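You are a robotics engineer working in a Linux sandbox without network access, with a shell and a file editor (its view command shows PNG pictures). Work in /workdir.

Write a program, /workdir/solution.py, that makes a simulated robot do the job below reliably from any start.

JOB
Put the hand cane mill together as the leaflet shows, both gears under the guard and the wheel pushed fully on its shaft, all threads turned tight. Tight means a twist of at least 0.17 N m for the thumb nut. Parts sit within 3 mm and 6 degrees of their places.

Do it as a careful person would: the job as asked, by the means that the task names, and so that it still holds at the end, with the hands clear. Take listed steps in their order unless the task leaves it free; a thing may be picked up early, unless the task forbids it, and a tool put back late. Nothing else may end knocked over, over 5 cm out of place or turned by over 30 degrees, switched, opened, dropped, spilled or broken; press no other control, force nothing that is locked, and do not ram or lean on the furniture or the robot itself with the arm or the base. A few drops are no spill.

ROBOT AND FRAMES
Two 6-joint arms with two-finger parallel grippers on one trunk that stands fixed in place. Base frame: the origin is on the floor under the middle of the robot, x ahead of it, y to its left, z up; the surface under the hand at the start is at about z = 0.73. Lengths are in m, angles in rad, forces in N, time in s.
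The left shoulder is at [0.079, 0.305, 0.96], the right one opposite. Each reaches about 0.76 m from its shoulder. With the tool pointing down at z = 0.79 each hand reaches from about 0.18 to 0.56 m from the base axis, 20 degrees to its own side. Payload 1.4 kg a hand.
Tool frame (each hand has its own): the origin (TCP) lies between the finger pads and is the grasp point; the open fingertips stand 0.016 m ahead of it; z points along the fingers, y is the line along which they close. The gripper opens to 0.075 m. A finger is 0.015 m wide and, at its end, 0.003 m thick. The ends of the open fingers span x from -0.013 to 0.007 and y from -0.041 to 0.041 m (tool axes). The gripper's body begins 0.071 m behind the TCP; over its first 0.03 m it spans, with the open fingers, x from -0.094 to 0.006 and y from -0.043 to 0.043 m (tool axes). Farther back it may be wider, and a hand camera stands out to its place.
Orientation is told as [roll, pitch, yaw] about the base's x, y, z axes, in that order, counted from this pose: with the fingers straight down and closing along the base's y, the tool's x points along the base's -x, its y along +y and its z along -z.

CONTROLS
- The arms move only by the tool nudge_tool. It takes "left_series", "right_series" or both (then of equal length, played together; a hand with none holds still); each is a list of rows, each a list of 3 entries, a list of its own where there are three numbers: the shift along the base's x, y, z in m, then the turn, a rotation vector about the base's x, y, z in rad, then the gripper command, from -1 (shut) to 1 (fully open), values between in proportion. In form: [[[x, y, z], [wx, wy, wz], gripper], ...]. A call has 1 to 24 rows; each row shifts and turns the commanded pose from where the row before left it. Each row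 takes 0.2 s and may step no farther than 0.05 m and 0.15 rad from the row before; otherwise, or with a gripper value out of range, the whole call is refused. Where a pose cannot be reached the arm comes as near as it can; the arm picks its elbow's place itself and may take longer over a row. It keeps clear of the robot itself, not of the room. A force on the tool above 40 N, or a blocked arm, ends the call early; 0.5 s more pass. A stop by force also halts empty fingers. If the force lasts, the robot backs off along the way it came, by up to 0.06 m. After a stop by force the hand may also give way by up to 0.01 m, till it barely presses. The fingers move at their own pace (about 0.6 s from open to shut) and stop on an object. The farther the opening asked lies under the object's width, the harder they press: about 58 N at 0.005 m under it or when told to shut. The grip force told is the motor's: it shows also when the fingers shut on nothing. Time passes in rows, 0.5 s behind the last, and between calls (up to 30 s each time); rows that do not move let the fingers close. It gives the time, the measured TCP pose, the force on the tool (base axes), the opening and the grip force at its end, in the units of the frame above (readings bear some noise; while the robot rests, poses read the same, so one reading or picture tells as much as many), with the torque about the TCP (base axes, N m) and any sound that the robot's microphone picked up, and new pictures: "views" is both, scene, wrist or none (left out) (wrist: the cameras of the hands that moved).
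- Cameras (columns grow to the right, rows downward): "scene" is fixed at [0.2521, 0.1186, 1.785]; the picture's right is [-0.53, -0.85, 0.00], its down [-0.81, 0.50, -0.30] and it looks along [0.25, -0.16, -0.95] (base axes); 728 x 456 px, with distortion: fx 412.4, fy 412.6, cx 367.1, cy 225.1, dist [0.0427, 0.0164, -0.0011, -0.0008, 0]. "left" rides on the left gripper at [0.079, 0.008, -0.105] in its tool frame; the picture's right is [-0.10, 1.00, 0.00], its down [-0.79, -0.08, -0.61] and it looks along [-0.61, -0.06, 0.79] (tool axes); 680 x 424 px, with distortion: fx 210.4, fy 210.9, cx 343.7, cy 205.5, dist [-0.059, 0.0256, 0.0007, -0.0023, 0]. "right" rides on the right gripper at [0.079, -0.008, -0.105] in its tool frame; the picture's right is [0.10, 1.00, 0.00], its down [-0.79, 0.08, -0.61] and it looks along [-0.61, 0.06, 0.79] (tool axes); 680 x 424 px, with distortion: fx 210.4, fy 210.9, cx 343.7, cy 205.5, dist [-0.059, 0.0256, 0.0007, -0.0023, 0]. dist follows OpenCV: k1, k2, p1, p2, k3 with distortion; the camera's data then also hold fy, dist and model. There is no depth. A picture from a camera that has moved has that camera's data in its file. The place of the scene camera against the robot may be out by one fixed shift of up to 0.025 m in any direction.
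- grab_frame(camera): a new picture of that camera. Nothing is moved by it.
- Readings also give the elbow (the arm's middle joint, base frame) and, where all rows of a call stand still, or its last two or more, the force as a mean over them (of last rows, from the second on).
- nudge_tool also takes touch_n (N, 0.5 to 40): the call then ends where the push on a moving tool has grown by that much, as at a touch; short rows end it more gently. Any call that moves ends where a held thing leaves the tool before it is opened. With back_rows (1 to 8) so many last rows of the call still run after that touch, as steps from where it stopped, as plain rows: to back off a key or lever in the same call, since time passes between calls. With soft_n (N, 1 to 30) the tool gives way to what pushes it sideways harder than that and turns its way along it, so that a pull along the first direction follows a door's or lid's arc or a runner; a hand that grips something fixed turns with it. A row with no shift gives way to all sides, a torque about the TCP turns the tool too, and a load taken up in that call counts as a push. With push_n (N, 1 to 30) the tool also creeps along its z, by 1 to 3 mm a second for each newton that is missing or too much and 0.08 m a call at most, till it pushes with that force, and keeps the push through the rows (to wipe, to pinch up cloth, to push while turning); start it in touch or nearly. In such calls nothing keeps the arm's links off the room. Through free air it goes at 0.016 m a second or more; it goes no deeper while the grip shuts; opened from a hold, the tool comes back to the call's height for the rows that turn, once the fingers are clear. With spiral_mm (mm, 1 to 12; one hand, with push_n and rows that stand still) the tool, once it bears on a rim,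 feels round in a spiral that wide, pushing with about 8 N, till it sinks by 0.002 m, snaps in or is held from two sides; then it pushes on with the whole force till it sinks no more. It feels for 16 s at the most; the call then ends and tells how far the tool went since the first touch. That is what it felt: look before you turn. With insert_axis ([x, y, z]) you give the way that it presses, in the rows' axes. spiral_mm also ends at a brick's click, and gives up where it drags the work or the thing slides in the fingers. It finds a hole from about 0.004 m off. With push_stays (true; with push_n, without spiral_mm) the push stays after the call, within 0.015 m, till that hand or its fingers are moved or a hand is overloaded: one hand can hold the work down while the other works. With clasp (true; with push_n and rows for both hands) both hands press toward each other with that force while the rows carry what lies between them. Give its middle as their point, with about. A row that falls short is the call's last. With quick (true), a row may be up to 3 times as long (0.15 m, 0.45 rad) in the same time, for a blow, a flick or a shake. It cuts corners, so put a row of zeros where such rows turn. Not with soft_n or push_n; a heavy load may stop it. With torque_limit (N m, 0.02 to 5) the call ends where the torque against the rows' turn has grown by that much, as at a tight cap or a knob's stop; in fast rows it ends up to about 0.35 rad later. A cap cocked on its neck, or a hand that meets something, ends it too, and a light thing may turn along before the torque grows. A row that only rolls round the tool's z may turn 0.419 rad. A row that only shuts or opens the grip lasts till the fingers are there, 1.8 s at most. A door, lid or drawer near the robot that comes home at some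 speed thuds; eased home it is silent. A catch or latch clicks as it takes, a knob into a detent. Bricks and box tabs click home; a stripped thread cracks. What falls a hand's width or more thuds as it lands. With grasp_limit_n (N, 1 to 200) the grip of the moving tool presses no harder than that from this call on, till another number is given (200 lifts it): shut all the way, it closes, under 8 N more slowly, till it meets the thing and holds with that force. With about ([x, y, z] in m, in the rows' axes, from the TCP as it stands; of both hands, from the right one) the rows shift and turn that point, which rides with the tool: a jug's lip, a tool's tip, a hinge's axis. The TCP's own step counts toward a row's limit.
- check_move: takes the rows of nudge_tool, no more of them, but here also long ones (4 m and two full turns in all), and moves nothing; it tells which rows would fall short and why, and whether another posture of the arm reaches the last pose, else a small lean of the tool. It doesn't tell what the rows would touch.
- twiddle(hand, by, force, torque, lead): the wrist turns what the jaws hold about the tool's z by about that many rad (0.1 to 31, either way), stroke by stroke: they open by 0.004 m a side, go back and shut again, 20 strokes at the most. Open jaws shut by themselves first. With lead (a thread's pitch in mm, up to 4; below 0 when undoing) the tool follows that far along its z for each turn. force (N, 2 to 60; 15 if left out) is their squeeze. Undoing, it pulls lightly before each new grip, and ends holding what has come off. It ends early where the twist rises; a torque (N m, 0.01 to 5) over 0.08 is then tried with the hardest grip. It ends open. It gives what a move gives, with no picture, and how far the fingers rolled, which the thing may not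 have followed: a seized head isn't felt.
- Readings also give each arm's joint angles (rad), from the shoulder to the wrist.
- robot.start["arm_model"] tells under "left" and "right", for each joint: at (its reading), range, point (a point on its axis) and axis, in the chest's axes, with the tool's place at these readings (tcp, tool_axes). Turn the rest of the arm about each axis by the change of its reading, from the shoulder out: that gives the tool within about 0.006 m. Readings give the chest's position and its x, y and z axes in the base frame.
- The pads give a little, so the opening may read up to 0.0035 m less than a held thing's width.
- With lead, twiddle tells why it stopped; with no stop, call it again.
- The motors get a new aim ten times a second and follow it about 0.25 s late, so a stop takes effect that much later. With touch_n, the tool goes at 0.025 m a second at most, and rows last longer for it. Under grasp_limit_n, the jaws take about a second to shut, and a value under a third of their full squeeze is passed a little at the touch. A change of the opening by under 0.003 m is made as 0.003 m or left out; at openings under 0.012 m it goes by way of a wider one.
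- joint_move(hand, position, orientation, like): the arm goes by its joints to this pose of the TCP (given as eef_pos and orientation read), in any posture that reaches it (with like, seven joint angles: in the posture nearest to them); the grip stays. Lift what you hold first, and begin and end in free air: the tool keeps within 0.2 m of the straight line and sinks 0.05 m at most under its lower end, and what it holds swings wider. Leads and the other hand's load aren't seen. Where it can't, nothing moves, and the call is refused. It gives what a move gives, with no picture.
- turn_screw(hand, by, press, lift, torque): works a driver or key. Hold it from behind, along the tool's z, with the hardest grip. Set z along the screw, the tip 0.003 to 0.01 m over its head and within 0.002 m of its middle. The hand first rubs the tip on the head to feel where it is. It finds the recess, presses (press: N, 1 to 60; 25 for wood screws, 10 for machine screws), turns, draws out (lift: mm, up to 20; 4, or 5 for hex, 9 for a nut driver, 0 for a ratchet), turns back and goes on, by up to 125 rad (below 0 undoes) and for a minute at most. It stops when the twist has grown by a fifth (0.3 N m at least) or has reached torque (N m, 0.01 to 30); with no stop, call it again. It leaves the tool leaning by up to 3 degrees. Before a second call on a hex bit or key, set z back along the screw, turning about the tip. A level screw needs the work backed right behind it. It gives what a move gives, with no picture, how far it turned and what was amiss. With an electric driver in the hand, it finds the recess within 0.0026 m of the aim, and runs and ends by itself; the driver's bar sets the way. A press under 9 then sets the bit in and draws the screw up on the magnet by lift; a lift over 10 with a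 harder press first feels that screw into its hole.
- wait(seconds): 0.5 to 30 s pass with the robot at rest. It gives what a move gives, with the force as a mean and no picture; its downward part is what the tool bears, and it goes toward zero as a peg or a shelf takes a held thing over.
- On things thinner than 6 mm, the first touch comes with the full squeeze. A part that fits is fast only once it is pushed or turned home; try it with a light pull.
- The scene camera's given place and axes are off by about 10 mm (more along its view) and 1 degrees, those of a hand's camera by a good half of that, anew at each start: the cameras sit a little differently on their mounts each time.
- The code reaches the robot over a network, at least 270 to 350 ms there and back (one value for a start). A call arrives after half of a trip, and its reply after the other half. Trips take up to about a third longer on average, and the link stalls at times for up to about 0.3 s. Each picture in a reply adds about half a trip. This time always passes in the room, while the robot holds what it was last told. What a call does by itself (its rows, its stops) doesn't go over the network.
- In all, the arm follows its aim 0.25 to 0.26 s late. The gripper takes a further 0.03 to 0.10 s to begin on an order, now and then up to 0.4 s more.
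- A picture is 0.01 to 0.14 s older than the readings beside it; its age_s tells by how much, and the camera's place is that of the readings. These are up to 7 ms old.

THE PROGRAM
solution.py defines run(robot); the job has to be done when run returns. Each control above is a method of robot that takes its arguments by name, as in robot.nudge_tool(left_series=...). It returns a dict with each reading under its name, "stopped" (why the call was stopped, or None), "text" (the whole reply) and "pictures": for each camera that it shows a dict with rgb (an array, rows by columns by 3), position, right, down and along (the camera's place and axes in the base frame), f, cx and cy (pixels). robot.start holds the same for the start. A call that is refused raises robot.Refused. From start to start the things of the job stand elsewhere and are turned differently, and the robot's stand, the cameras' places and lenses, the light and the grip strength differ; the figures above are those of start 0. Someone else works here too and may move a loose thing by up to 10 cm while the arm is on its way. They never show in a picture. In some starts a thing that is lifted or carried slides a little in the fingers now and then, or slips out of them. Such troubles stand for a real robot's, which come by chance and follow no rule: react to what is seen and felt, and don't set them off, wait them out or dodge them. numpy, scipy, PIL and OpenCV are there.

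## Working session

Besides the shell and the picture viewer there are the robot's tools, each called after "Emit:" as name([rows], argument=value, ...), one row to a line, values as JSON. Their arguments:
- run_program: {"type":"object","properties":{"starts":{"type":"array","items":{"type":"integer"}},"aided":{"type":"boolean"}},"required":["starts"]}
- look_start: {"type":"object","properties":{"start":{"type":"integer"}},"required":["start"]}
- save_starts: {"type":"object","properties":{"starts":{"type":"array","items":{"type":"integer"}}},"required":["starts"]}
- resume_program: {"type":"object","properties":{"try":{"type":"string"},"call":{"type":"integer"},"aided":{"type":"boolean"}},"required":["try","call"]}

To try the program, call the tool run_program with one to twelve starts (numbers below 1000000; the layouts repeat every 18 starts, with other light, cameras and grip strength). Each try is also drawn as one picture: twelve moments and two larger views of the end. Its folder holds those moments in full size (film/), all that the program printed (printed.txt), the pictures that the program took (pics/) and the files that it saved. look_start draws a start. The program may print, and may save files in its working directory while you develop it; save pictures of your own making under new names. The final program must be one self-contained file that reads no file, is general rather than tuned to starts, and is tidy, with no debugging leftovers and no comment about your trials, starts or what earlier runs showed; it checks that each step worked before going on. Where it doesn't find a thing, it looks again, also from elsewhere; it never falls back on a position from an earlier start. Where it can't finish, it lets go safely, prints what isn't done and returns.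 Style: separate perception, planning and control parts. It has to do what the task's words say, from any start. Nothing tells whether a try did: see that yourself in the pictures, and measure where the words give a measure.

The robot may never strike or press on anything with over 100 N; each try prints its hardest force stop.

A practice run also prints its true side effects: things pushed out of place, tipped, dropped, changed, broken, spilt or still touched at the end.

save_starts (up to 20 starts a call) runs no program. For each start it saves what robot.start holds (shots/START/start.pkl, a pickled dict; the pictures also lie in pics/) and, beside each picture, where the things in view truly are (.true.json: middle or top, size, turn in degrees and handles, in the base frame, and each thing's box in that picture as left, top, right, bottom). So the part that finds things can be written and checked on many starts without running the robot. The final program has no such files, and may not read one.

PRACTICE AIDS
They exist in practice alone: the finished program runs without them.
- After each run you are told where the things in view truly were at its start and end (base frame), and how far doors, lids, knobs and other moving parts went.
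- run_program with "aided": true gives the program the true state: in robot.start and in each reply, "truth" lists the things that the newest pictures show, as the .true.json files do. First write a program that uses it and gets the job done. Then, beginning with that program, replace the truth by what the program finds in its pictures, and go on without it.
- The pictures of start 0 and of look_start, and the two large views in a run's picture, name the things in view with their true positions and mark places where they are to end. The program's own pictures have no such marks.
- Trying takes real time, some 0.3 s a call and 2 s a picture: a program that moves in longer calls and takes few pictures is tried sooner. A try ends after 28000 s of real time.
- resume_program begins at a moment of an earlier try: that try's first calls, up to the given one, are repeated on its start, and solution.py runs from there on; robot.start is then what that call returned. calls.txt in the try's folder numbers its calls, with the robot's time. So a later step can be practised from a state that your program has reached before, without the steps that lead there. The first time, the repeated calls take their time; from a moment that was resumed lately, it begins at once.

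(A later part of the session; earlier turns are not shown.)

```bash
cd /workdir; sed -n 1,300p src/g_planner.py
```

```text
# ======================================================================================
# Planning: free space
# ======================================================================================
ATTITUDES = np.array([turns(Z, azimuth * DEG) @ turns(Y, -tilt * DEG) @ TOOL_DOWN @ turns(Z, roll * DEG)
                      for tilt in range(0, 70, 11) for azimuth in range(0, 360, 20 if tilt else 360)
                      for roll in range(0, 360, 30 if tilt else 10)])


def hand_points(openings, fine):
    """Points on the hand, in the tool's frame, for each opening."""
    half = np.asarray(openings, float)[..., None, None] / 2 * Y
    rigid = np.vstack([PALM.skin(8 if fine else 18), CAMERA_STALK.skin(12 if fine else 22)])
    fingers = [shape.skin(5 if fine else 11) + side * half for shape, side in zip(FINGER_HULLS, (1, -1))]
    return np.concatenate(fingers + [np.broadcast_to(rigid, half.shape[:-2] + rigid.shape)], axis=-2)


class Space:
    """The solids that the robot keeps clear of, over the table and short of what stands behind the trays."""

    def __init__(self, solids, back=np.inf, floor=TABLE):
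        self.solids, self.back, self.floor = list(solids), back, floor
        corners = [apply(T, shape.vertices) for shape, T in self.solids]
        self.boxes = [np.float32([v.min(0) - FAR_ENOUGH, v.max(0) + FAR_ENOUGH]) for v in corners]

    def plus(self, solids):
        return Space(self.solids + list(solids), self.back, self.floor)

    def gap(self, points):
        """The least clearance of each set of points; points has the shape (sets, points, 3)."""
        gap = np.full(len(points), FAR_ENOUGH)
        if not len(points):
            return gap
        axes = np.ascontiguousarray(np.moveaxis(points, -1, 0), np.float32)
        low, high = axes.min(2).T, axes.max(2).T
        gap = np.minimum(gap, np.minimum(low[:, 2] - self.floor, self.back - high[:, 0]))
        for (shape, T), (a, b) in zip(self.solids, self.boxes):
            sets = np.flatnonzero((low < b).all(1) & (high > a).all(1) & (gap > -2 * MM))
            x, y, z = axes[:, sets]
            i, j = np.nonzero((x > a[0]) & (x < b[0]) & (y > a[1]) & (y < b[1]) & (z > a[2]) & (z < b[2]))
            if len(i):
                np.minimum.at(gap, sets[i], shape.distance(apply(inv(T), points[sets[i], j])))
        return gap

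    def hand_gap(self, tools, openings, fine=True):
        openings = np.broadcast_to(openings, len(tools))
        return np.concatenate([np.zeros(0)] + [
            self.gap(apply(tools[i:i + 200], hand_points(openings[i:i + 200], fine))) for i in range(0, len(tools), 200)])

    def arm_gap(self, chain, q):
        links = chain.links(q)
        return self.gap(np.concatenate([apply(links[k], ARM_LINKS[k].skin(28)) for k in (1, 2)], axis=1))


def free_space(world, tool=None, skip=()):
    """The space among the things that no hand holds; for a given tool, also around the other arm and its load."""
    solids = [(body.kind.shape, body.pose) for body in world.known()
              if body not in skip and not (body.held and tool in (None, body.parent))]
    solids += [solid for other in world.tools.values() if tool not in (None, other) for solid in other.solids()]
    back = max((apply(tray.pose, tray.kind.shape.vertices)[:, 0].max() for tray in world.trays if not tray.lost), default=0.7)
    return Space(solids + [(ROBOT_BEAM, SAME)], back + 0.035)


def beside_parked(space, arms):
    """For each arm, the space that is left to it while the other is parked."""
    return [space.plus(solid for other in arms if other is not arm for solid in other.tool.solids(other.tool.home))
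            for arm in arms]


class Ground:
    """The bare table top between the trays' outer edges, as a map of distances from what stands on it."""
    CELL = 2 * MM
    CORNER = np.array([0.1, -0.9])

    def __init__(self, space, trays):
        edges = np.vstack([apply(tray.pose, tray.kind.shape.vertices) for tray in trays])[:, 1]
        (x0, y0), (x1, y1) = self._cells(np.array([[NEAR_EDGE, edges.min() + 0.02], [space.back, edges.max() - 0.02]]))
        bare = np.zeros((900, 450), np.uint8)
        bare[y0:y1, x0:x1] = 1
        for shape, T in space.solids:
            corners = apply(T, shape.vertices)
            if corners[:, 2].min() < TABLE + 0.04:
                cv2.fillConvexPoly(bare, cv2.convexHull(self._cells(corners)), 0)
        self.distances = self.CELL * (cv2.distanceTransform(bare, cv2.DIST_L2, 5)
                                      - cv2.distanceTransform(1 - bare, cv2.DIST_L2, 5))

    def _cells(self, points):
        return np.clip(np.round((points[..., :2] - self.CORNER) / self.CELL), 0, [449, 899]).astype(np.int32)

    def room(self, points):
        cells = self._cells(points)
        return self.distances[cells[..., 1], cells[..., 0]]

    def spots(self, radius, count=10):
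        """Well spread places with room for a thing of that radius and for the fingers."""
        grid = ground((NEAR_EDGE, 0.62), (-0.5, 0.51), 0.01)
        grid = grid[self.room(grid) > radius + 0.016]
        spots, apart = [], np.full(len(grid), 0.11)
        while len(spots) < count and apart.max(initial=0) > 0.04:
            spots.append(grid[np.argmax(apart - 0.15 * norm((grid - (0.34, 0, TABLE)) * (2, 0.6, 0)))])
            apart = np.minimum(apart, norm(grid - spots[-1]))
        return spots


def line(T, shift, spacing=0.016):
    """Poses along a straight way that starts shift away from T and ends at T."""
    return shifted(T, np.linspace(1, 0, int(np.ceil(norm(shift) / spacing)) + 1)[:, None] * shift)


def polyline(T, shifts):
    """Poses along a way that leads through the shifts from T and ends at T."""
    corners = np.vstack([shifts, np.zeros(3)])
    return np.concatenate([line(shifted(T, b), a - b)[:-1] for a, b in zip(corners, corners[1:])] + [T[None]])


def posture_line(q0, q1, spacing=0.035):
    return q0 + np.linspace(0, 1, int(abs(q1 - q0).max() / spacing) + 2)[:, None] * (q1 - q0)


def find_path(chain, space, start, goal, opening, load, margin=16 * MM):
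    """Postures from start to goal that keep the arm and its load (points in the tool's frame) clear, or None."""
    points = np.vstack([hand_points(opening, False), load])

    def gaps(q):
        return np.minimum(space.gap(apply(chain.tool(q), points)), space.arm_gap(chain, q))

    ends = np.array([start, goal])
    allowance = gaps(ends) - 2.5 * MM
    marks = apply(chain.tool(ends), [(0, 0, 0), (0, 0, -0.12)])

    def free(a, b):
        q = posture_line(a, b)
        away = norm(apply(chain.tool(q), [(0, 0, 0), (0, 0, -0.12)])[:, None] - marks).min(2)
        need = np.minimum((allowance + 0.25 * np.maximum(away - 6 * MM, 0)).min(1), margin)
        return all((gaps(q[k::3]) >= need[k::3]).all() for k in (1, 2, 0))

    if free(start, goal):
        return [start, goal]
    raise_arm = np.array([0, -1.0, 0.35, 0.65, 0, 0])
    trees = [[[start]], [[goal]]]
    for attempt in range(400):
        side = attempt % 2
        level = min(attempt / 40, 1.0)
        branch = trees[side][0 if attempt < 30 else RANDOM.integers(len(trees[side]))]
        via = (branch[-1] + (ends[1 - side] - branch[-1]) * RANDOM.choice([0, 0.15, 0.3, 0.5])
               + raise_arm * RANDOM.uniform(0.06, 0.25 + 0.5 * level)
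               + RANDOM.standard_normal(6) * RANDOM.uniform(0, 0.4) * level ** 2)
        via = np.clip(via, chain.low + 5 * DEG, chain.high - 5 * DEG)
        if not free(branch[-1], via):
            continue
        trees[side].append(branch + [via])
        for other in sorted(trees[1 - side], key=lambda b: len(b) + norm(b[-1] - via))[:4]:
            if free(via, other[-1]):
                path = branch + [via] + other[::-1]
                return path[::-1] if side else path
    return None


def way_out(chain, space, T, openings, back=Z):
    """The opening, and the straight shift between T and the free air, with which the empty hand is clearest."""
    options = []
    steps = np.arange(0, 0.15, 0.008)
    for direction in (back, -T[:3, 2], unit(back - T[:3, 2]), Z):
        tools = shifted(T, steps[:, None] * direction)
        within = np.cumprod(chain.room(chain.solve(tools)).min(1) > 3 * DEG).sum()
        for opening in openings if within > 3 else ():
            gaps = space.hand_gap(tools[:within], opening)
            gaps[0] = space.hand_gap(tools[[0] * 4], np.linspace(openings[-1], opening, 4)).min()
            end = 3 + np.argmax(np.minimum(gaps[3:], 13 * MM) - 0.02 * abs(steps[3:within] - 0.04))
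            least = np.minimum(gaps[:end + 1], 6 * MM)
            options.append((least.min() + 0.3 * least.mean() + 0.2 * min(gaps[end], 13 * MM) - 0.004 * steps[end]
                            - 1e-5 * len(options), opening, steps[end] * direction))
    return max(options, key=lambda option: option[0])[1:] if options else (openings[-1], np.zeros(3))


def lifting_way(space, shape, T, leads):
    """The way, ending at T, along which a thing best comes free: straight up, or through the shifts in leads."""
    def merit_of(way):
        gaps = space.gap(apply(way, shape.skin(6)))
        return min(gaps[0], 8 * MM) + 3 * min(gaps[:-1].min() + 2 * MM, 0) - 1e-5 * len(way)

    return max([line(T, height * Z) for height in (0.04, 0.07, 0.1, 0.13)] + [polyline(T, leads)] * bool(len(leads)), key=merit_of)


def viewpoints(arms, space, point, standoff, used=()):
    """Yields arms with free tool poses, best first, whose cameras have a clear and new view of the point."""
    R, far = np.tile(ATTITUDES, (4, 1, 1)), np.repeat([1, 1.4, 1.9, 2.6], len(ATTITUDES))
    tools = pose(point - R[:, :, 2] * (standoff * far)[:, None], R)
    eyes = apply(tools, [EYE])[:, 0]
    rays = unit(point - eyes)
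    worth = 1.5 * np.log(far) + ramp(-rays[:, 2], 0.8, 0.4) + sum(2 * ramp(rays @ ray, 0.75, 1) for ray in used)
    postures = [arm.chain.solve(tools) for arm in arms]
    costs = np.array([worth + arm.chain.strain(q) + 0.15 * np.nan_to_num(norm(q - arm.tool.q))
                      for arm, q in zip(arms, postures)])
    for a, k in zip(*np.unravel_index(np.argsort(costs, axis=None)[:600], costs.shape)):
        if (np.isfinite(costs[a, k]) and space.hand_gap(tools[k:k + 1], FULL_OPENING, False)[0] > 20 * MM
                and space.arm_gap(arms[a].chain, postures[a][k:k + 1])[0] > 20 * MM):
            solids = [(shape, shifted(T, -eyes[k])) for shape, T in space.solids]
            if first_hits(solids, rays[k:k + 1])[0][0] > norm(point - eyes[k]) - 0.03:
                yield arms[a], tools[k]


# ======================================================================================
# Planning: grasps and regrasps
# ======================================================================================
SITE_X, SITE_YAW = 0.34, -60 * DEG


class Grasps:
    """All the ways in which the hand can hold one kind of thing: tool poses in its frame, with widths and costs.

    They are sorted into families: grasps that are the same but for a symmetry of the thing.
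    """
    known = {}

    @classmethod
    def of(cls, kind):
        if kind not in cls.known:
            cls.known[kind] = cls(kind)
        return cls.known[kind]

    def __init__(self, kind):
        around = turns(Y, np.arange(0, 360, 6) * DEG)
        around = np.concatenate([around, HALF_TURNS['z'] @ around])
        R = np.concatenate([aligning(Y, grip.axis) @ around for grip in kind.grips])
        centres, _, widths, costs = (np.repeat(np.array(v), len(around), axis=0) for v in zip(*kind.grips))
        poses = pose(centres - R @ PAD, R)
        keep = np.flatnonzero(Space([(kind.shape, SAME)], floor=-np.inf).hand_gap(poses, ajar(widths), False) > 0.8 * MM)
        family = self._families(kind, poses[keep])
        keep = keep[np.argsort(family)]
        self.family = np.unique(np.sort(family), return_inverse=True)[1]
        self.starts = np.flatnonzero(np.diff(self.family, prepend=-1))
        self.poses, self.widths = poses[keep], widths[keep]
        pad = np.array(list(itertools.product(np.linspace(-7, 6, 6), [0], np.linspace(-10, 12, 9)))) * MM
        depth = np.maximum(self.widths / 2 - 1.2 * MM, 0)[:, None, None] * Y
        touch = np.min([kind.shape.contains(apply(self.poses, pad + side * depth).reshape(-1, 3))
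                        .reshape(len(keep), -1).mean(1) for side in (1, -1)], axis=0)
        lever = norm(np.cross(centres[keep] - kind.shape.middle, R[keep, :, 1]))
        self.costs = costs[keep] + ramp(touch, 0.6, 0.0) ** 2 + min(kind.mass, 0.5) * lever / 0.012

    @staticmethod
    def _families(kind, poses):
        def features(T):
            return (T[:, :3] * [1, 1, 1, 30]).reshape(len(T), -1)

        tree, family = cKDTree(features(poses)), np.arange(len(poses))
        for twin in kind.twins:
            distance, index = tree.query(features(twin @ poses), distance_upper_bound=0.02)
            family = np.where(np.isfinite(distance), np.minimum(family, index), family)
        return family

    def by_family(self, costs):
        return np.minimum.reduceat(costs, self.starts, axis=-1)


def ajar(width):
    """The least opening with which the fingers pass a thing of that width."""
    return np.clip(width + 7 * MM, 12.5 * MM, FULL_OPENING)


def clearance_cost(gap):
    return np.where(gap > 0.8 * MM, 3 * ramp(gap, 7 * MM, 0) ** 2 + 0.3 * ramp(gap, 15 * MM, 0), np.inf)


def posture_costs(chain, way, grasps):
    """Strain of the arm on a way of a thing with each grasp; inf where it cannot follow."""
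    cost = np.full(len(grasps), np.inf)
    downward = -grasps[:, :3, 2] @ way[-1, 2, :3]
    left = np.flatnonzero(downward > -0.15)
    q = chain.solve(way[-1] @ grasps[left])
    strain = chain.strain(q)
    left, q, strain = (v[np.isfinite(strain)] for v in (left, q, strain))
    far = chain.solve(way[0] @ grasps[left])
    cost[left] = np.where(abs(far - q).max(-1) < 1.2, np.maximum(strain, chain.strain(far)), np.inf)
    return cost + 0.3 * ramp(downward, 0.9, 0.0)


def way_gaps(chain, space, kind, way, grasps, widths):
    """The hand's clearance along a way of a thing, if it can also get out from where the way ends."""
    openings, ends = ajar(widths), way[-1] @ grasps
    gap = space.hand_gap(ends, openings, fine=False)
    for k, T in enumerate(way[::-1]):
        left = np.flatnonzero(gap > 0)
        tools = T @ grasps[left]
        gap[left] = np.minimum(gap[left], space.hand_gap(tools, openings[left]))
        if k in (0, len(way) - 1):
            gap[left] = np.minimum(gap[left], space.arm_gap(chain, chain.solve(tools)) - 6 * MM)
    space, shut_in = space.plus([(kind.shape, way[-1])]), gap > 0
    for directions in (np.tile(way_back(way), (len(ends), 1)), -ends[:, :3, 2]):
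        left = np.flatnonzero(shut_in)
        for distance in (0.032, 0.02, 0.01):
            left = left[space.hand_gap(shifted(ends[left], distance * directions[left]), openings[left], False) > 0.5 * MM]
        shut_in[left] = False
    return np.where(shut_in, -1, gap)


def way_back(way):
    return unit(way[-2, :3, 3] - way[-1, :3, 3])
```

```bash
cd /workdir; sed -n 300,560p src/g_planner.py
```

```text
def blindness(space, shape, T, grasps):
    """The share of a thing at T that other things hide from the hand's camera, for each grasp."""
    eyes = apply(T @ grasps, [EYE])[:, 0]
    return np.mean([first_hits([(solid, shifted(P, -point)) for solid, P in space.solids], unit(eyes - point))[0]
                    < norm(eyes - point) for point in apply(T, some_of(shape.marks[:, :3], 6))], axis=0)


# A goal is a way of a thing to where it is let go. If it is a seat, rest is where the thing belongs in the frame and
# mouth is its pose as it meets the seat.
Goal = namedtuple('Goal', 'way cost rest release mouth lean', defaults=[0.0, None, None, None, np.pi])
Leg = namedtuple('Leg', 'arm grasp width goal')


def seat_goals(seat, frame, rests):
    lead = np.array(seat.lead) * MM
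    return [Goal(frame @ polyline(shifted(rest, release), lead - release), 0.5 * k, rest, release,
                 frame @ shifted(rest, (seat.depth + 4) * MM * unit(lead[-1])), seat.lean * DEG)
            for rest in rests for k, release in enumerate(np.array(seat.release) * MM)]


def table_goals(kind, spots):
    """Ways to set a thing down; those on which it would stand tall and tippy cost more."""
    goals = []
    for bed in kind.beds:
        corners = apply(bed, kind.shape.vertices)
        feet = corners[corners[:, 2] < 0.3 * MM, :2]
        tippy = ramp(corners[:, 2].max() / (np.ptp(feet, axis=0).min() + MM), 2, 6)
        goals += [Goal(line(shifted(T, spot), 0.035 * Z), 0.7 * tippy)
                  for spot in spots for T in resting_turns(kind, [bed], 30 * DEG)]
    return goals


def hanging_goals(kind, T, spots):
    """Ways to put a thing down just as it hangs in the hand."""
    poses = pose(R=turns(Z, np.arange(0, 360, 30) * DEG) @ T[:3, :3])
    lowest = apply(poses[0], kind.shape.vertices)[:, 2].min()
    return [Goal(line(shifted(P, spot - np.r_[apply(P, kind.shape.middle)[:2], lowest]), 0.035 * Z)) for spot in spots for P in poses]


class Stops:
    """Goals of one thing, with the cost of each grasp there for each arm. Collisions are checked on demand."""

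    def __init__(self, arms, space, kind, goals, added=0.0):
        self.arms, self.kind, self.goals, self.grasps = arms, kind, goals, Grasps.of(kind)
        self.spaces = beside_parked(space, arms)
        poses, levels = self.grasps.poses, {}
        self.costs = np.full((len(arms), len(goals), len(poses)), np.inf, np.float32)
        for j, goal in enumerate(goals):
            T = goal.way[-1]
            key = tuple(T[2].round(5))
            if key not in levels:
                levels[key] = Space([]).hand_gap(T @ poses, self.grasps.widths, False) > 0.8 * MM
            usable = levels[key] & (-poses[:, :3, 2] @ (way_back(goal.way) @ T[:3, :3]) >= np.cos(goal.lean))
            for a, arm in enumerate(arms):
                self.costs[a, j, usable] = posture_costs(arm.chain, goal.way, poses[usable]) + goal.cost
            if goal.rest is not None:
                usable = np.isfinite(self.costs[:, j]).any(0)
                self.costs[:, j, usable] += 2 * blindness(space, kind.shape, goal.mouth, poses[usable]) ** 2
        self.costs += self.grasps.costs / 2 + added
        self.checked = np.zeros(self.costs.shape, bool)
        self.best = self.grasps.by_family(self.costs)

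    def member(self, a, j, family):
        members = np.flatnonzero(self.grasps.family == family)
        return members[self.costs[a, j, members].argmin()]

    def confirm(self, a, j, family, elsewhere):
        """Whether the family's best grasp is known to be free. If not, checks a batch of the most promising."""
        if self.checked[a, j, self.member(a, j, family)]:
            return True
        total = np.where(self.checked[a, j], np.inf, self.costs[a, j] + elsewhere[self.grasps.family])
        batch = np.argsort(total)[:min(16 + self.checked[a, j].sum(), np.isfinite(total).sum())]
        self.costs[a, j, batch] += clearance_cost(way_gaps(self.arms[a].chain, self.spaces[a], self.kind, self.goals[j].way,
                                                           self.grasps.poses[batch], self.grasps.widths[batch]))
        self.checked[a, j, batch] = True
        self.best[a, j] = self.grasps.by_family(self.costs[a, j])
        return False


class Router:
    """Finds how to bring a thing from where it lies to a goal, by way of regrasps on the table if need be."""
    LEG_COST = 3.0

    def __init__(self, arms, space, kind, lift, goals, spots, shunned=0.0):
        self.arms, self.space, self.kind, self.spots = arms, space, kind, spots
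        self.first = Stops(arms, space, kind, [Goal(lift)], shunned)
        self.last = Stops(arms, space, kind, goals)

    def first_leg(self):
        """The first leg of the cheapest route, or None."""
        cost, hops = self._search(self._direct)
        if cost > 2 * self.LEG_COST and np.isfinite(self.first.best).any() and self.kind.beds and self.spots:
            self.between = Stops(self.arms, self.space, self.kind, table_goals(self.kind, self.spots))
            cost, hops = min((cost, hops), self._search(self._by_stopovers), key=lambda route: route[0])
        self.cost, self.hops = cost, hops
        if not hops:
            return None
        a, family, _, (stops, j) = hops[0]
        grasps, goal = stops.grasps, stops.goals[j]
        taken, left = self.first.member(a, 0, family), stops.member(a, j, family)
        twin = grasps.poses[left] @ inv(grasps.poses[taken])
        goal = goal._replace(way=goal.way @ twin, rest=None if goal.rest is None else goal.rest @ twin)
        return Leg(self.arms[a], grasps.poses[taken], grasps.widths[taken], goal)

    def _direct(self):
        total = self.first.best + self.last.best
        a, j, family = np.unravel_index(total.argmin(), total.shape)
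        return total[a, j, family], [(a, family, (self.first, 0), (self.last, j))]

    def _by_stopovers(self):
        table, finish = self.between.best, self.last.best.min(1)
        holding, trail, best = self.first.best[:, 0], [], (np.inf, [])
        for depth in (1, 2, 3):
            arrive = (holding[:, None] + table).transpose(1, 0, 2).reshape(table.shape[1], -1)
            regrasp = (arrive.min(1) + self.LEG_COST)[None, :, None] + table
            holding = regrasp.min(1)
            trail.append((arrive.argmin(1), regrasp.argmin(1)))
            total = holding + finish
            if total.min() < best[0]:
                a, family = np.unravel_index(total.argmin(), total.shape)
                target, hops = (self.last, self.last.best[a, :, family].argmin()), []
                for came_with, taken_from in trail[::-1]:
                    origin = (self.between, taken_from[a, family])
                    hops.append((a, family, origin, target))
                    target, (a, family) = origin, np.unravel_index(came_with[origin[1]], total.shape)
                best = total.min(), [(a, family, (self.first, 0), target)] + hops[::-1]
            if best[0] < (depth + 2) * self.LEG_COST:
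                break
        return best

    @staticmethod
    def _search(cheapest):
        """Checks the cheapest route for collisions, batch by batch, until it has passed all checks."""
        for _ in range(500):
            cost, hops = cheapest()
            if not np.isfinite(cost):
                break
            visits = [(a, family, here, there) for a, family, *ends in hops for here, there in (ends, ends[::-1])]
            visits.sort(key=lambda visit: len(visit[2][0].goals))
            if all(stops.confirm(a, j, family, other.best[a, k]) for a, family, (stops, j), (other, k) in visits):
                return cost, hops
        return np.inf, []


def work_site(floor):
    """A place for the frame near the robot's middle, turned so that the hands reach all its seats."""
    sites = np.array([flat_pose(SITE_X, y, TABLE, SITE_YAW) for y in sorted(np.arange(-0.2, 0.2, 0.01), key=abs)])
    return sites[np.minimum(floor.room(apply(sites, FRAME.shape.skin(10))).min(1), 0.015).argmax()]


def frame_path(floor, start, goal):
    """Poses by which the frame can go over the bare table from start to goal, as short and as clear as can be."""
    outline = thinned(FRAME.shape.skin(8) * (1, 1, 0), 0.008)
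    outline = outline[(abs(outline[:, :2]) > FRAME.shape.high[:2] - 4 * MM).any(1)]
    first = np.r_[start[:2, 3], heading(start)]
    last = np.r_[goal[:2, 3], first[2] + wrap(heading(goal) - first[2])]
    shares = np.linspace(0, 1, 14)[1:, None]
    vias, spread = np.array([first + (last - first) * k / 4 for k in (1, 2, 3)]), np.array([0.07, 0.06, 0.6])
    for _ in range(12):
        tries = vias + RANDOM.standard_normal((200, 3, 3)) * spread * np.linspace(0, 1, 200)[:, None, None]
        corners = np.concatenate([np.tile(first, (200, 1, 1)), tries, np.tile(last, (200, 1, 1))], axis=1)
        ways = (corners[:, :-1, None] + np.diff(corners, axis=1)[:, :, None] * shares).reshape(200, -1, 3)
        poses = pose(np.dstack([ways[..., :2], np.full(ways.shape[:2], TABLE)]), turns(Z, ways[..., 2]))
        lengths = norm(np.diff(ways, axis=1, prepend=corners[:, :1]) * (1, 1, 0.1))
        crowding = np.maximum(0.022 - floor.room(apply(poses, outline)).min(-1), 0) / 0.02
        turning = abs(np.diff(ways[..., 2], prepend=first[2])) * ramp(abs(ways[..., 0] - 0.39), 0.03, 0.2)
        best = np.argmin((lengths * (1 + 12 * crowding ** 2 + 3 * lengths) + 0.15 * turning).sum(1))
        vias, spread = tries[best], 0.75 * spread
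    return np.concatenate([start[None], poses[best]])


def carrying_legs(arms, space, path):
    """For each arm a grasp on a post, such that together they carry the frame as far along the path as they can."""
    grasps, options = Grasps.of(FRAME), []
    usable = np.flatnonzero((grasps.poses[:, 2, 2] < -0.3)
                            & (Space([(FRAME.shape, SAME)], floor=-1).hand_gap(grasps.poses, grasps.widths + 0.014) > 4 * MM))
    poses, widths = grasps.poses[usable], grasps.widths[usable] + 0.02
    strains = []
    for arm in arms:
        q = arm.chain.solve(path[:, None] @ poses)
        strain = np.maximum(arm.chain.strain(q), arm.chain.strain(arm.chain.solve(shifted(path[:, None] @ poses, 0.035 * Z))))
        strain[1:][~(abs(np.diff(q, axis=0)).max(-1) < 0.5)] = np.inf
        strains.append(np.maximum.accumulate(strain))
    counts = np.minimum((strains[0] < 1.3).sum(0)[:, None], (strains[1] < 1.3).sum(0))
    done = np.r_[0, np.cumsum([norm(step_between(A, B) * (1, 1, 0, 0, 0, 0.15)) for A, B in zip(path, path[1:])])]
    left, right = np.indices(counts.shape)
    middles = (poses[left, :2, 3] + poses[right, :2, 3]) / 2
    costs = (30 * (done[-1] - done[counts - 1]) + 2 * (counts < len(path)) + 20 * norm(middles)
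             + strains[0][counts - 1, left] + strains[1][counts - 1, right] + 2 * (poses[left, 2, 2] + poses[right, 2, 2]))
    costs[(counts < 4) | (abs(middles[..., 0]) > 0.02)] = np.inf
    apart = {}
    for i, j in zip(*np.unravel_index(np.argsort(costs, axis=None)[:np.isfinite(costs).sum()], costs.shape)):
        if i not in apart:
            hand = Space(hand_solids(poses[i], widths[i], FINGER_HULLS) + [(CAMERA_STALK, poses[i])], floor=-1)
            apart[i] = np.isfinite(costs[i])
            apart[i][apart[i]] = hand.hand_gap(poses[apart[i]], widths[apart[i]], False) > 0.02
        way = path[:counts[i, j]]
        if apart[i][j] and _clear_together(arms, space, way, poses[[i, j]], widths[[i, j]]):
            return [Leg(arm, poses[g], grasps.widths[usable[g]], Goal(way)) for arm, g in zip(arms, (i, j))]
    return None


def _clear_together(arms, space, way, grasps, openings):
    for T in way[np.linspace(len(way) - 1, 0, 5).astype(int)]:
        postures = [arm.chain.solve(T @ grasp) for arm, grasp in zip(arms, grasps)]
        for this, other in ((0, 1), (1, 0)):
            links = list(zip(ARM_LINKS, arms[other].chain.links(postures[other])))
            room = space.plus(links[1:])
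            if min(room.hand_gap((T @ grasps[this])[None], openings[this], False)[0],
                   room.arm_gap(arms[this].chain, postures[this][None])[0]) < 0.015:
                return False
    return True


def pushing_pose(arms, space, shape, target, point, direction, across, opening, distance):
    """The arm, and the pose of its hand, that ends a push at a point of a thing that has then come to target.

    The fingertips stand side by side along across.
    """
    ahead = np.c_[np.cross(across, direction), across, direction]
    tilted = turns(across, np.arange(-75, 76, 5) * DEG) @ ahead
    R = np.concatenate([tilted, tilted @ HALF_TURNS['z']])
    tools = pose(point - R @ FINGERTIP, R)
    costs = np.array([np.maximum(*(arm.chain.strain(arm.chain.solve(shifted(tools, -d * direction))) for d in (0, distance)))
                      + 0.1 * np.nan_to_num(norm(arm.chain.solve(tools) - arm.tool.q)) for arm in arms])
    costs += 2 * (1 - R[:, :, 2] @ unit(direction - Z))
    thing, backs = Space([(shape, target)], floor=-np.inf), np.arange(0, 14, 0.5) * MM
    for a, k in zip(*np.unravel_index(np.argsort(costs, axis=None)[:np.isfinite(costs).sum()], costs.shape)):
        clear = thing.hand_gap(shifted(tools[k], -backs[:, None] * direction), opening) > 0
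        T = shifted(tools[k], -backs[clear.argmax()] * direction)
        if clear.any() and space.hand_gap(line(T, -distance * direction, 0.008), opening).min() > 2 * MM:
            return arms[a], T
    return None, None


def reachable_goal(arm, space, kind, goals, grasp, width):
    """A good one of the goals for a thing that is already in the hand, or None."""
    costs = np.array([goal.cost + 0.2 * RANDOM.random() + posture_costs(arm.chain, goal.way, grasp[None])[0] for goal in goals])
    for j in np.argsort(costs)[:np.isfinite(costs).sum()]:
        goal = goals[j]
        if (-(goal.way[-1] @ grasp)[:3, 2] @ way_back(goal.way) > np.cos(min(goal.lean + 3 * DEG, np.pi))
                and way_gaps(arm.chain, space, kind, goal.way, grasp[None], np.array([width]))[0] > 0):
            return goal
    return None


def twisting_pose(arms, point):
    """The arm and the pose, pointing straight down with its pads at the point, that leave the wrist most room to roll."""
    tools = pose(point + PAD, turns(Z, np.arange(0, 360, 5) * DEG) @ TOOL_DOWN)
    postures = [arm.chain.solve(tools) for arm in arms]
    costs = np.array([arm.chain.strain(q) + np.nan_to_num(abs(q[:, 5]) + 0.2 * norm(q - arm.tool.q))
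                      for arm, q in zip(arms, postures)])
    a, k = np.unravel_index(costs.argmin(), costs.shape)
    return arms[a], tools[k]
```

```bash
cd /workdir; cat src/c_vision.py; cat dev/wrap.py dev/full.py dev/rev.py dev/ex11.py dev/build.py
```

```text
# ======================================================================================
# Perception: pictures, and the fitting of models to their edges
# ======================================================================================
RANDOM = np.random.default_rng(0)


class Picture:
    """A picture with its lens, its colour gradients and each paint's likelihood for every pixel."""

    def __init__(self, data, balance=(1, 1, 1)):
        self.focal = np.array([data['f'], data['fy']], np.float32)
        self.centre = np.array([data['cx'], data['cy']], np.float32)
        self.dist = [float(k) for k in data['dist']]
        self.rgb = np.asarray(data['rgb'])
        self.height, self.width = self.rgb.shape[:2]
        self.field = 1.02 * np.hypot(self.width, self.height) / 2 / self.focal[0]
        image = cv2.GaussianBlur(self.rgb.astype(np.float32) / 255, (0, 0), 0.6)
        self.slope_x = cv2.Scharr(image, -1, 1, 0, scale=1 / 32)
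        self.slope_y = cv2.Scharr(image, -1, 0, 1, scale=1 / 32)
        self.level = cv2.blur(image.max(2), (5, 5)) + 0.15
        self.paints = self._paint_likelihoods(image * np.float32(balance))

    @staticmethod
    def _paint_likelihoods(image):
        hue, saturation, value = cv2.split(cv2.cvtColor(image, cv2.COLOR_RGB2HSV))

        def tone(middle, full, none, grey, strong):
            return ramp(abs((hue - middle + 180) % 360 - 180), none, full) * ramp(saturation, grey, strong)

        lit = ramp(value, 0.04, 0.10)
        return {BLUE: tone(212, 15, 30, 0.12, 0.28) * lit,
                BRASS: tone(32, 9, 15, 0.48, 0.62) * lit,
                RED: tone(356, 12, 22, 0.35, 0.5) * lit,
                YELLOW: tone(52, 7, 13, 0.4, 0.58) * lit,
                BLACK: ramp(value, 0.42, 0.25) * ramp(saturation * value, 0.12, 0.06)}

    @cached_property
    def grain(self):
        """Each pixel's edge as a vector at twice its normal's angle, of length 1 for a clear edge."""
        gx, gy = self.slope_x, self.slope_y
        field = np.dstack([(gx * gx - gy * gy).sum(2), 2 * (gx * gy).sum(2)]) / self.level[..., None] ** 2
        return cv2.GaussianBlur(field / (norm(field)[..., None] + 0.045 ** 2), (0, 0), 0.8)

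    def project(self, points):
        """Pixels of points in the camera's frame."""
        depth = np.maximum(points[..., 2], 1e-3)
        x, y = points[..., 0] / depth, points[..., 1] / depth
        k1, k2, p1, p2, k3 = self.dist
        r2 = np.minimum(x * x + y * y, 9)
        gain = 1 + r2 * (k1 + r2 * (k2 + r2 * k3)) + 2 * (p1 * y + p2 * x)
        return np.stack([x * gain + p2 * r2, y * gain + p1 * r2], axis=-1) * self.focal + self.centre

    def rays(self, pixels):
        """Unit rays in the camera's frame."""
        K = np.array([[self.focal[0], 0, self.centre[0]], [0, self.focal[1], self.centre[1]], [0, 0, 1]])
        xy = cv2.undistortPoints(np.asarray(pixels, float).reshape(-1, 1, 2), K, np.array(self.dist))[:, 0]
        return unit(np.c_[xy, np.ones(len(xy))])

    def shows(self, points, border=3):
        pixels = self.project(points)
        return ((points[..., 2] > 0.02) & (np.hypot(points[..., 0], points[..., 1]) < self.field * points[..., 2])
                & (pixels > border).all(-1) & (pixels < [self.width - 1 - border, self.height - 1 - border]).all(-1))

    @staticmethod
    def sample(image, pixels):
        """The image at pixels of the shape (rows, columns, 2)."""
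        return cv2.remap(image, np.ascontiguousarray(pixels, np.float32), None, cv2.INTER_LINEAR)


def first_hits(solids, rays, shrink=0.0):
    """Distance and paint of what each camera ray meets; solids lists (shape, pose in the camera's frame)."""
    reach, paint = np.full(len(rays), np.inf), np.zeros(len(rays), int)
    for shape, T in solids:
        r, p = shape.cast(-T[:3, :3].T @ T[:3, 3], rays @ T[:3, :3], shrink)
        paint, reach = np.where(r < reach, p, paint), np.minimum(r, reach)
    return reach, paint


class Outline:
    """The visible edge points of a model that sits at local in a root, with the picture's edges near each."""

    def __init__(self, picture, shape, root, local, solids, spacing=3.0, most=400):
        self.picture, edges, T = picture, shape.edges, root @ local
        middle = apply(T, shape.middle)
        self.solids = [(s, P) for s, P in solids if self._overlap(middle, shape.radius, apply(P, s.middle), s.radius)]
        points = apply(T, edges.points)
        facing = np.einsum('nkd,nd->nk', edges.normals, points @ T[:3, :3])
        index = np.flatnonzero(picture.shows(points) & (~edges.smooth | (facing[:, 0] * facing[:, 1] < 0)))
        points = points[index]
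        tangent = picture.project(points + edges.along[index] @ T[:3, :3].T * 1e-4) - picture.project(points)
        length = norm(tangent) * shape.step / 1e-4
        spacing = max(spacing, length.sum() / (2 * most))
        keep = np.diff(np.floor(np.cumsum(np.minimum(length, spacing)) / spacing + 1e-6), prepend=0) > 0
        keep[keep] = first_hits(self.solids, unit(points[keep]), 0.25 * MM)[0] > norm(points[keep]) - 0.3 * MM
        points, index = points[keep], index[keep]
        self.count, self.own = len(index), edges.paints[index]
        self.normal = unit(tangent[keep]) @ np.array([[0, 1.0], [-1.0, 0]])
        moved = picture.project(points[:, None] + np.vstack([np.zeros(3), root[:3, :3].T * 1e-5]))
        self.pixels = moved[:, 0]
        slope = ((moved[:, 1:] - moved[:, :1]) * self.normal[:, None]).sum(2) / 1e-5
        self.gradient = np.c_[slope, np.cross(apply(local, edges.points[index]), slope)]
        self.noise = np.hypot(0.45, 0.15 * MM * norm(slope))

    @staticmethod
    def _overlap(a, ra, b, rb):
        cones = np.arcsin(np.minimum([ra / norm(a), rb / norm(b)], 1))
        return cones.max() > 1.5 or np.arccos(np.clip(unit(a) @ unit(b), -1, 1)) < cones.sum() + 0.02

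    def search(self, window, rim_only=False):
        """Looks along each point's normal for edges that have the right paints on their two sides."""
        picture, normal, self.window = self.picture, self.normal, window
        offsets = np.arange(-window - 3, window + 4, dtype=float)
        line = self.pixels[:, None] + offsets[:, None] * normal[:, None]
        gx, gy = picture.sample(picture.slope_x, line), picture.sample(picture.slope_y, line)
        nx, ny = normal[:, None, :1], normal[:, None, 1:]
        across, lengthwise = norm(gx * nx + gy * ny), norm(gx * ny - gy * nx)
        strength = np.maximum(across - 1.2 * lengthwise, 0) / (picture.sample(picture.level, line) + 1e-6)
        before, here, after = across[:, 2:-4], across[:, 3:-3], across[:, 4:-2]
        strength = strength[:, 3:-3] ** 2
        weight = strength / (strength + 0.035 ** 2) * ((here > before) & (here >= after))
        beside = picture.rays(np.vstack([self.pixels - 1.5 * normal, self.pixels + 1.5 * normal]))
        sides = first_hits(self.solids, beside)[1].reshape(2, -1) == self.own
        self.rim = sides[0] != sides[1]
        for paint in set(self.own) & set(picture.paints):
            rows = self.own == paint
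            likely = picture.sample(picture.paints[paint], line[rows])
            for side, seen in zip(sides, (likely[:, 1:-5], likely[:, 5:-1])):
                weight[rows] *= np.where(side[rows, None], 0.15 + 0.85 * seen, 1 - 0.8 * seen)
        if rim_only:
            weight *= self.rim[:, None]
        place = offsets[3:-3] + np.clip(0.5 * (after - before) / (2 * here - before - after + 1e-9), -0.5, 0.5)
        best = np.argsort(-weight, axis=1)[:, :min(8, 2 + window // 2)]
        self.found, self.weight = np.take_along_axis(place, best, 1), np.take_along_axis(weight, best, 1)


class Matches:
    """The outlines of one rigid group in some pictures, taken together."""

    def __init__(self, outlines, spread, rim_only):
        self.outlines = outlines
        self.gradient, self.noise = self._all('gradient'), self._all('noise')
        self.blur = np.sqrt((self.gradient @ spread * self.gradient).sum(1).mean())
        self.window = int(np.clip(3 * self.blur + 2, 4, 48))
        for outline in outlines:
            outline.search(self.window, rim_only)
        self.found, self.weight, self.rim = self._all('found'), self._all('weight'), self._all('rim')

    def _all(self, name):
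        return np.concatenate([getattr(outline, name) for outline in self.outlines])

    def match(self, step, sigma):
        """For each point, how far the picture's edge lies beyond it after the step, and the confidence in that."""
        gap = self.found - (self.gradient @ step)[:, None]
        share = self.weight * np.exp(-0.5 * (gap / sigma) ** 2)
        total = share.sum(1)
        return (share * gap).sum(1) / (total + 1e-9), total / (total + 0.15)

    def best_step(self, covariance, tries=480):
        """The step, drawn from a Gaussian, that lays the outlines best on the pictures' edges."""
        root = square_root(covariance)
        some = slice(None, None, len(self.found) // 350 + 1)
        gradient, span = (self.gradient[some] @ root).astype(np.float32), 4 * self.window
        grid = np.arange(span + 1, dtype=np.float32) / 2 - self.window
        gaps = (self.found[some, :, None].astype(np.float32) - grid) ** 2
        rows = np.arange(len(gradient)) * (span + 1)
        mean, spread = np.zeros(6), np.eye(6) * 1.3
        for _ in range(9):
            sigma = np.float32(max(0.9, 0.35 * np.sqrt(((gradient @ spread) ** 2).sum(1).mean())))
            table = np.log1p((self.weight[some, :, None] * np.exp(gaps / (-2 * sigma ** 2))).max(1) / 0.2)
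            table[:, [0, -1]] = 0
            steps = mean + RANDOM.standard_normal((tries, 6)) @ spread.T
            steps[0] = mean
            at = np.clip(2 * steps.astype(np.float32) @ gradient.T + span / 2 + 0.5, 0, span).astype(int)
            score = table.ravel()[at + rows].sum(1) - 1.0 * (steps ** 2).sum(1)
            elite = steps[np.argsort(-score)[:tries // 20]]
            mean = elite.mean(0)
            spread = np.linalg.cholesky(0.85 * np.cov(elite.T) + 0.1 * spread @ spread.T)
            if sigma <= 0.91:
                break
        return root @ mean


View = namedtuple('View', 'picture camera solids')
Fit = namedtuple('Fit', 'pose information pull score count')
NO_FIT = Fit(None, None, None, 0.0, 0)


def in_camera(view, skip=()):
    """The view's solids in its camera's frame, without those that belong to the owners in skip."""
    return [(shape, inv(view.camera) @ T) for owner, shape, T in view.solids if owner not in skip]


def fit(views, members, T, covariance, skip=(), rim_only=False):
    """Fits a rigid group of (shape, local pose), thought to be at T give or take the covariance, to the views.

    The result holds the best pose, the normal equations of the pictures' evidence on a step from there, and the share
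    of the group's edge points that the pictures bear out.
    """
    others, now, spread = [in_camera(view, skip) for view in views], T, covariance
    for rounds_left in (3, 2, 1, 0):
        outlines = []
        for view, solids in zip(views, others):
            root = inv(view.camera) @ now
            solids = solids + [(shape, root @ local) for shape, local in members]
            outlines += [Outline(view.picture, shape, root, local, solids) for shape, local in members]
        outlines = [outline for outline in outlines if outline.count > 3]
        if sum(outline.count for outline in outlines) < 12:
            return NO_FIT
        matches = Matches(outlines, spread, rim_only)
        if matches.blur < 1.0 or not rounds_left:
            break
        now = stepped(now, matches.best_step(spread))
        spread = spread * max(0.2, 0.7 / matches.blur) ** 2
    start, step, G = step_between(T, now), np.zeros(6), matches.gradient
    for sigma in (1.6, 1.3, 1.1, 1.0, 0.9, 0.8, 0.8):
        gap, confidence = matches.match(step, sigma)
        weight = confidence / matches.noise ** 2 * min(1.0, 40 * len(views) / (confidence.sum() + 1e-9))
        information = G.T @ (G * weight[:, None])
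        pull = G.T @ (weight * gap) + information @ (start + step)
        step = covariance @ np.linalg.solve(np.eye(6) + information @ covariance, pull) - start
    counts = np.where(matches.rim, 1.0, 0.0 if rim_only else 0.6)
    score = counts @ matches.match(step, 0.8)[1] / (counts.sum() + 1e-9)
    return Fit(stepped(now, step), information, pull - information @ (start + step), score, len(counts))
import pickle,time,os,sys,traceback
np.set_printoptions(precision=1,suppress=True,linewidth=200)
U6=np.r_[[1e3]*3,[1/DEG]*3]
class Log:
    rows=[];text=None;calls=0;truth=None;worker=None;t0=time.time();depth=0
def say(*a): print(Log.calls,' '*Log.depth,*a,file=Log.text,flush=True)
class Spy:
    def __init__(s,robot,start=None): s.r=robot;s.start=start or robot.start;s.Refused=robot.Refused
    def __getattr__(s,n):
        def f(**k):
            Log.calls+=1;r=getattr(s.r,n)(**k)
            if r.get('truth'): Log.truth=r['truth'];Log.carry=bool(Log.worker) and Log.worker.arms[0].tool.load>1;moved(r['truth'])
            if n!='grab_frame':
                Log.rows.append(dict(call=Log.calls,kind=n,args=k,reply={a:b for a,b in r.items() if a!='pictures' and (a!='text' or r['stopped'] or n!='nudge_tool')}))
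                snd=[l for l in r['text'].split('\n') if 'sound' in l.lower() or 'heard' in l.lower()]
                if r['stopped'] or snd or n!='nudge_tool': say('!!',n,r['stopped'],snd,r.get('fingers rolled',''))
            else: Log.pic=r['pictures']
            return r
        return f
def state(w):
    W=w.world;N=W.estimate.nodes;ix=lambda n:None if n is None else N.index(n)
    plain=lambda o,skip:{k:v for k,v in vars(o).items() if k not in skip}
    return dict(P=W.estimate.covariance.copy(),fl=dict(W.finger_looks),
      nodes=[dict(plain(n,('estimate','chain','parent','kind','seat','rows')),**({} if isinstance(n,Tool) else dict(parent=ix(n.parent))),**(dict(seat=None if n.seat is None else [s is n.seat for s in LEAFLET].index(True)) if isinstance(n,Body) else {})) for n in N],
      arms=[dict(aim=a.aim,goal=a.goal,trim=a.trim,grip=a.grip,held_width=a.held_width) for a in w.arms])
def restore(w,s):
    W=w.world;N=W.estimate.nodes;W.finger_looks=dict(s['fl'])
    if 'P' in s: W.estimate.covariance=s['P'].copy()
    for n,d in zip(N,s['nodes']):
        d=dict(d)
        if 'parent' in d: d['parent']=None if d['parent'] is None else N[d['parent']]
        if d.get('seat') is not None: d['seat']=LEAFLET[d['seat']]
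        vars(n).update(d)
    for a,d in zip(w.arms,s['arms']): vars(a).update(d)
def truth_rel(w):
    T=Log.truth or [];f=[t for t in T if t['name']=='cane mill frame']
    if not f: return ''
    f=f[0];TF=flat_pose(*f['centre'][:2],TABLE,f['yaw']*DEG)
    return ' '.join(f"{t['name'].split()[-2][:3]}{(apply(inv(TF),t['centre'])*1e3).round().astype(int)}t{t['tilt']}" for t in T if t is not f and norm(apply(inv(TF),t['centre'])[:2])<.125)+f" F{f['centre'][:2]}{f['yaw']}"
def checkpoint(w,tag):
    say('TRUTH',truth_rel(w))
    pickle.dump(dict(state=state(w),calls=Log.calls,start=Log.start),open(f'ck_{tag}.pkl','wb'));say('CHECKPOINT',tag,'call',Log.calls,'t',int(time.time()-Log.t0),'cpu',int(time.process_time()))
def nm(a):
    if isinstance(a,Body): return a.kind.name.replace(' ','_')+str(Log.worker.world.bodies.index(a))
    if isinstance(a,Arm): return a.side
    if isinstance(a,Leg): return f'{a.arm.side} w{a.width*1e3:.0f} g{a.grasp[:3,3]*1e3} z{(a.grasp[:3,2]*100).round().astype(int)} '+('seat' if a.goal.rest is not None else f'to {a.goal.way[-1][:3,3]*1e3}')
    if isinstance(a,Seat): return a.kind.name
    if isinstance(a,Fit): return f'fit {a.score:.2f}/{a.count}'
    if isinstance(a,np.ndarray): return str(a*1e3) if a.size<7 else ''
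    return f'{a:.4g}' if isinstance(a,float) else str(a) if isinstance(a,(str,int)) else ''
def trace(cls,name,after=None,quiet=False):
    f=getattr(cls,name)
    def g(self,*a,**k):
        if not quiet: say(name,*[nm(x) for x in a])
        Log.depth+=1
        try: r=f(self,*a,**k)
        except Trouble as e: say('TROUBLE',name,e);raise
        finally: Log.depth-=1
        if after: after(self,r,*a,**k)
        return r
    setattr(cls,name,g)
def after_look(w,fits,name,shifts=None,data=None):
    s=state(w);del s['P']
    Log.rows.append(dict(call=Log.calls if data is None else 0,kind='look',name=name,state=s,truth=Log.truth,meta={k:v for k,v in (data or Log.pic[name]).items() if k!='rgb'}))
    B=w.world.bodies
    say('look',name,' '.join(f"{'*' if shifts and b in shifts else ''}{b.kind.name[:3]}{B.index(b)}:{f.score*100:.0f}/{f.count}{'L' if b.lost else ''}" for b,f in fits.items() if f.count>=20 or shifts and b in shifts))
_play=play
def play(aims,**k):
    try: _play(aims,**k)
    finally:
        r=next(iter(aims)).reply
        for a,rows in aims.items(): say(' >',a.side[0],len(rows),'p',a.tool.pose[:3,3]*1e3,'lag',a.lag()*1e3,rotvec(a.chain.tool(a.goal)[:3,:3]@a.chain.tool(a.tool.q)[:3,:3].T)/DEG,'F',np.array(r[a.side+'_ft_force']),'w %.1f'%(a.tool.opening*1e3))
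if not getattr(Worker,'traced',0):
    Worker.traced=1
    trace(Looker,'look',after_look,True)
    trace(World,'search',lambda w,r,b,*a:say(' ->',*[nm(f)+str(apply(f.pose,b.kind.shape.middle)*1e3) for f in r[:3]]))
    trace(World,'adopt')
    trace(Router,'first_leg',lambda s,r:say('route',''.join('LR'[h[0]] for h in s.hops),'%.1f'%s.cost),True)
    trace(Job,'examine',lambda s,r,*a:say('OFF',r.shift*1e3,'%.1f'%(r.turn/DEG)))
    for cls in (Looker,Worker,Job):
        for n,f in list(vars(cls).items()):
            if callable(f) and n not in('look','use','goals','spots','choose','watch','__init__','spot','examine','_hunches','find_strays','undone') and not isinstance(f,staticmethod): trace(cls,n,lambda s,r,*a,**k:r is not None and not isinstance(r,(tuple,dict,list,np.ndarray)) and not callable(r) and say(' =',nm(r) or r))
def moved(T):
    """Logs things that jump while no hand holds them."""
    W=Log.worker.world if Log.worker else None
    held=[middle_of(b) for b in W.parts if b.held] if W else []
    for t in T:
        c=np.array(t['centre']);old=Log.seen.setdefault(t['name'],[])
        d=[norm(c-o) for o in old];many={'half bearing':4,'double bearing':2,'thumb nut':2}.get(t['name'],1)
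        if not d or (min(d)>.004 and len(old)<many): old.append(c);continue
        k=int(np.argmin(d))
        if d[k]>.004 and not any(norm(c-h)<.04 for h in held) and not Log.carry: say('MOVED',t['name'],old[k]*1e3,c*1e3,'tilt',t['tilt'])
        if many==1 or d[k]<=.004: old[k]=c
        else: old.append(c)
Log.seen={};Log.carry=False
def begin(robot,cls,resume=None):
    Log.text=open('log.txt','w');Log.truth=robot.start.get('truth')
    ck=resume and pickle.load(open(resume,'rb'))
    Log.start=ck['start'] if ck else robot.start
    w=Log.worker=cls(Spy(robot,Log.start))
    if ck: restore(w,ck['state']);Log.calls=ck['calls']
    return w
def end():
    pickle.dump(dict(rows=Log.rows,start={k:v for k,v in Log.start.items()}),open('log.pkl','wb'));say('END t',int(time.time()-Log.t0),'cpu',int(time.process_time()))
RESUME=None
def run(robot):
    w=begin(robot,Job,RESUME)
    try:
        if not RESUME: w.survey();checkpoint(w,'survey');w.place_frame()
        for k,seat in enumerate(LEAFLET):
            if not any(b.seat is seat for b in w.world.parts): checkpoint(w,k);w.install(seat)
        w.review()
    except Exception as e: say(traceback.format_exc());print('failed',repr(e));checkpoint(w,'fail')
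    try: w.stand_down();w.look('scene');checkpoint(w,'end')
    except Exception as e: say(traceback.format_exc());print('failed',repr(e))
    finally: print('undone',w.undone());end()
"""Review helpers: rebuild the worker's state at a logged look."""
exec(open('/workdir/dev/load.py').read())
_w=open('/workdir/dev/wrap.py').read()
exec(_w[_w.index('def state(w)'):_w.index('def checkpoint')])
from PIL import Image
class Fake:
    def __init__(s,start): s.start=start
class Rev:
    def __init__(s,run):
        s.dir=glob.glob(f'/workdir/runs/{run}*')[0];s.L=pickle.load(open(s.dir+'/log.pkl','rb'));s.w=Job(Fake(s.L['start']));s.W=s.w.world
        s.looks=[r for r in s.L['rows'] if r['kind']=='look'];s.moves=[r for r in s.L['rows'] if r['kind']!='look']
        s.files={}
        for f in glob.glob(s.dir+'/pics/*.json'):
            if 'true' not in f: s.files[tuple(np.round(json.load(open(f))['position'],4))+(round(json.load(open(f)).get('age_s',0),3),)]=f[:-4]+'png'
    def at(s,call,name=None):
        r=s.row=[r for r in s.looks if r['call']<=call and name in (None,r['name'])][-1];restore(s.w,r['state']);m=r['meta']
        f=s.files[tuple(np.round(m['position'],4))+(round(m.get('age_s',0),3),)];s.file=f
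        s.pic=Picture(dict(m,rgb=np.array(Image.open(f).convert('RGB'))));s.name=r['name']
        return s.W.view(r['name'],s.pic)
    def show(s,call,body=None,size=(170,120),z=4,only=True,raw=False):
        v=s.at(call)
        if body is None: return draw(v,1.5)
        b=s.W.bodies[body] if isinstance(body,int) else body
        u=v.picture.project(apply(inv(v.camera)@b.pose,b.kind.shape.middle) if isinstance(b,Body) else apply(inv(v.camera),b));u=np.array([679,423])-u if v.picture.width==680 else u
        x0=int(np.clip(u[0]-size[0]/2,0,v.picture.width-size[0]));y0=int(np.clip(u[1]-size[1]/2,0,v.picture.height-size[1]))
        return draw(v._replace(solids=[]) if raw else v,z,(x0,y0,x0+size[0],y0+size[1]))
    def rel(s,call):
        """Parts near the frame: estimate and truth of the middle in the frame's axes."""
        s.at(call);T=s.row['truth'];F=s.W.frame;f=[t for t in T if t['name']=='cane mill frame'][0];TF=flat_pose(*f['centre'][:2],TABLE,f['yaw']*DEG)
        for i,b in enumerate(s.W.bodies[3:],3):
            e=apply(inv(F.pose)@b.pose,b.kind.shape.middle)
            c=[t for t in T if KINDS.get(t['name']) is b.kind]
            if c and norm(e[:2])<.15:
                t=min(c,key=lambda t:norm(t['centre']-apply(b.pose,b.kind.shape.middle)));L=inv(F.pose)@b.pose
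                print(s.row['call'],b.kind.name,i,'est',e*1e3,'z',L[:3,2],'yaw %.1f'%(heading(L)/DEG),'| true',apply(inv(TF),t['centre'])*1e3,'yaw',t['yaw']-f['yaw'],'tilt',t['tilt'])
def run(robot):
    np.set_printoptions(precision=1,suppress=True,linewidth=200)
    w=Job(robot);arm=w.arms[0];ch=arm.chain
    def rows(qs):
        P=ch.tool(np.array([arm.aim]+list(qs)))
        return [[(B[:3,3]-A[:3,3]).tolist(),rotvec(B[:3,:3]@A[:3,:3].T).tolist(),1] for A,B in zip(P,P[1:])]
    q=np.array([70,42,90,52,120,-72])*DEG
    r=robot.check_move(left_series=rows(list(np.linspace(arm.aim,q,8)[1:])+[q+np.r_[k*DEG,0,0,0,0,0] for k in range(1,12)]));print({k:v for k,v in r.items() if k!='pictures'})
    arm.move([[q]],0.03);print(arm.reply['text'])
    arm.move([[q+np.r_[9*DEG,0,0,0,0,0]]],0.01);print(arm.reply['text'],arm.tool.q/DEG)
    arm.move([[q]],0.01);print(arm.reply['text'][:200],arm.tool.q/DEG)
    robot.grab_frame(camera='right')
import sys,glob
s=''.join(open(f).read() for f in sorted(glob.glob('/workdir/src/*.py')))
for f in sys.argv[1:]: s+='\n\n'+open(f).read()
s=s.replace('import itertools\n','import os;os.environ["OMP_NUM_THREADS"]="1";os.environ["OPENBLAS_NUM_THREADS"]="1"\nimport itertools\n',1) if len(sys.argv)>1 else s
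compile(s,'solution.py','exec');open('/workdir/solution.py','w').write(s);print(s.count('\n'),'lines')
```

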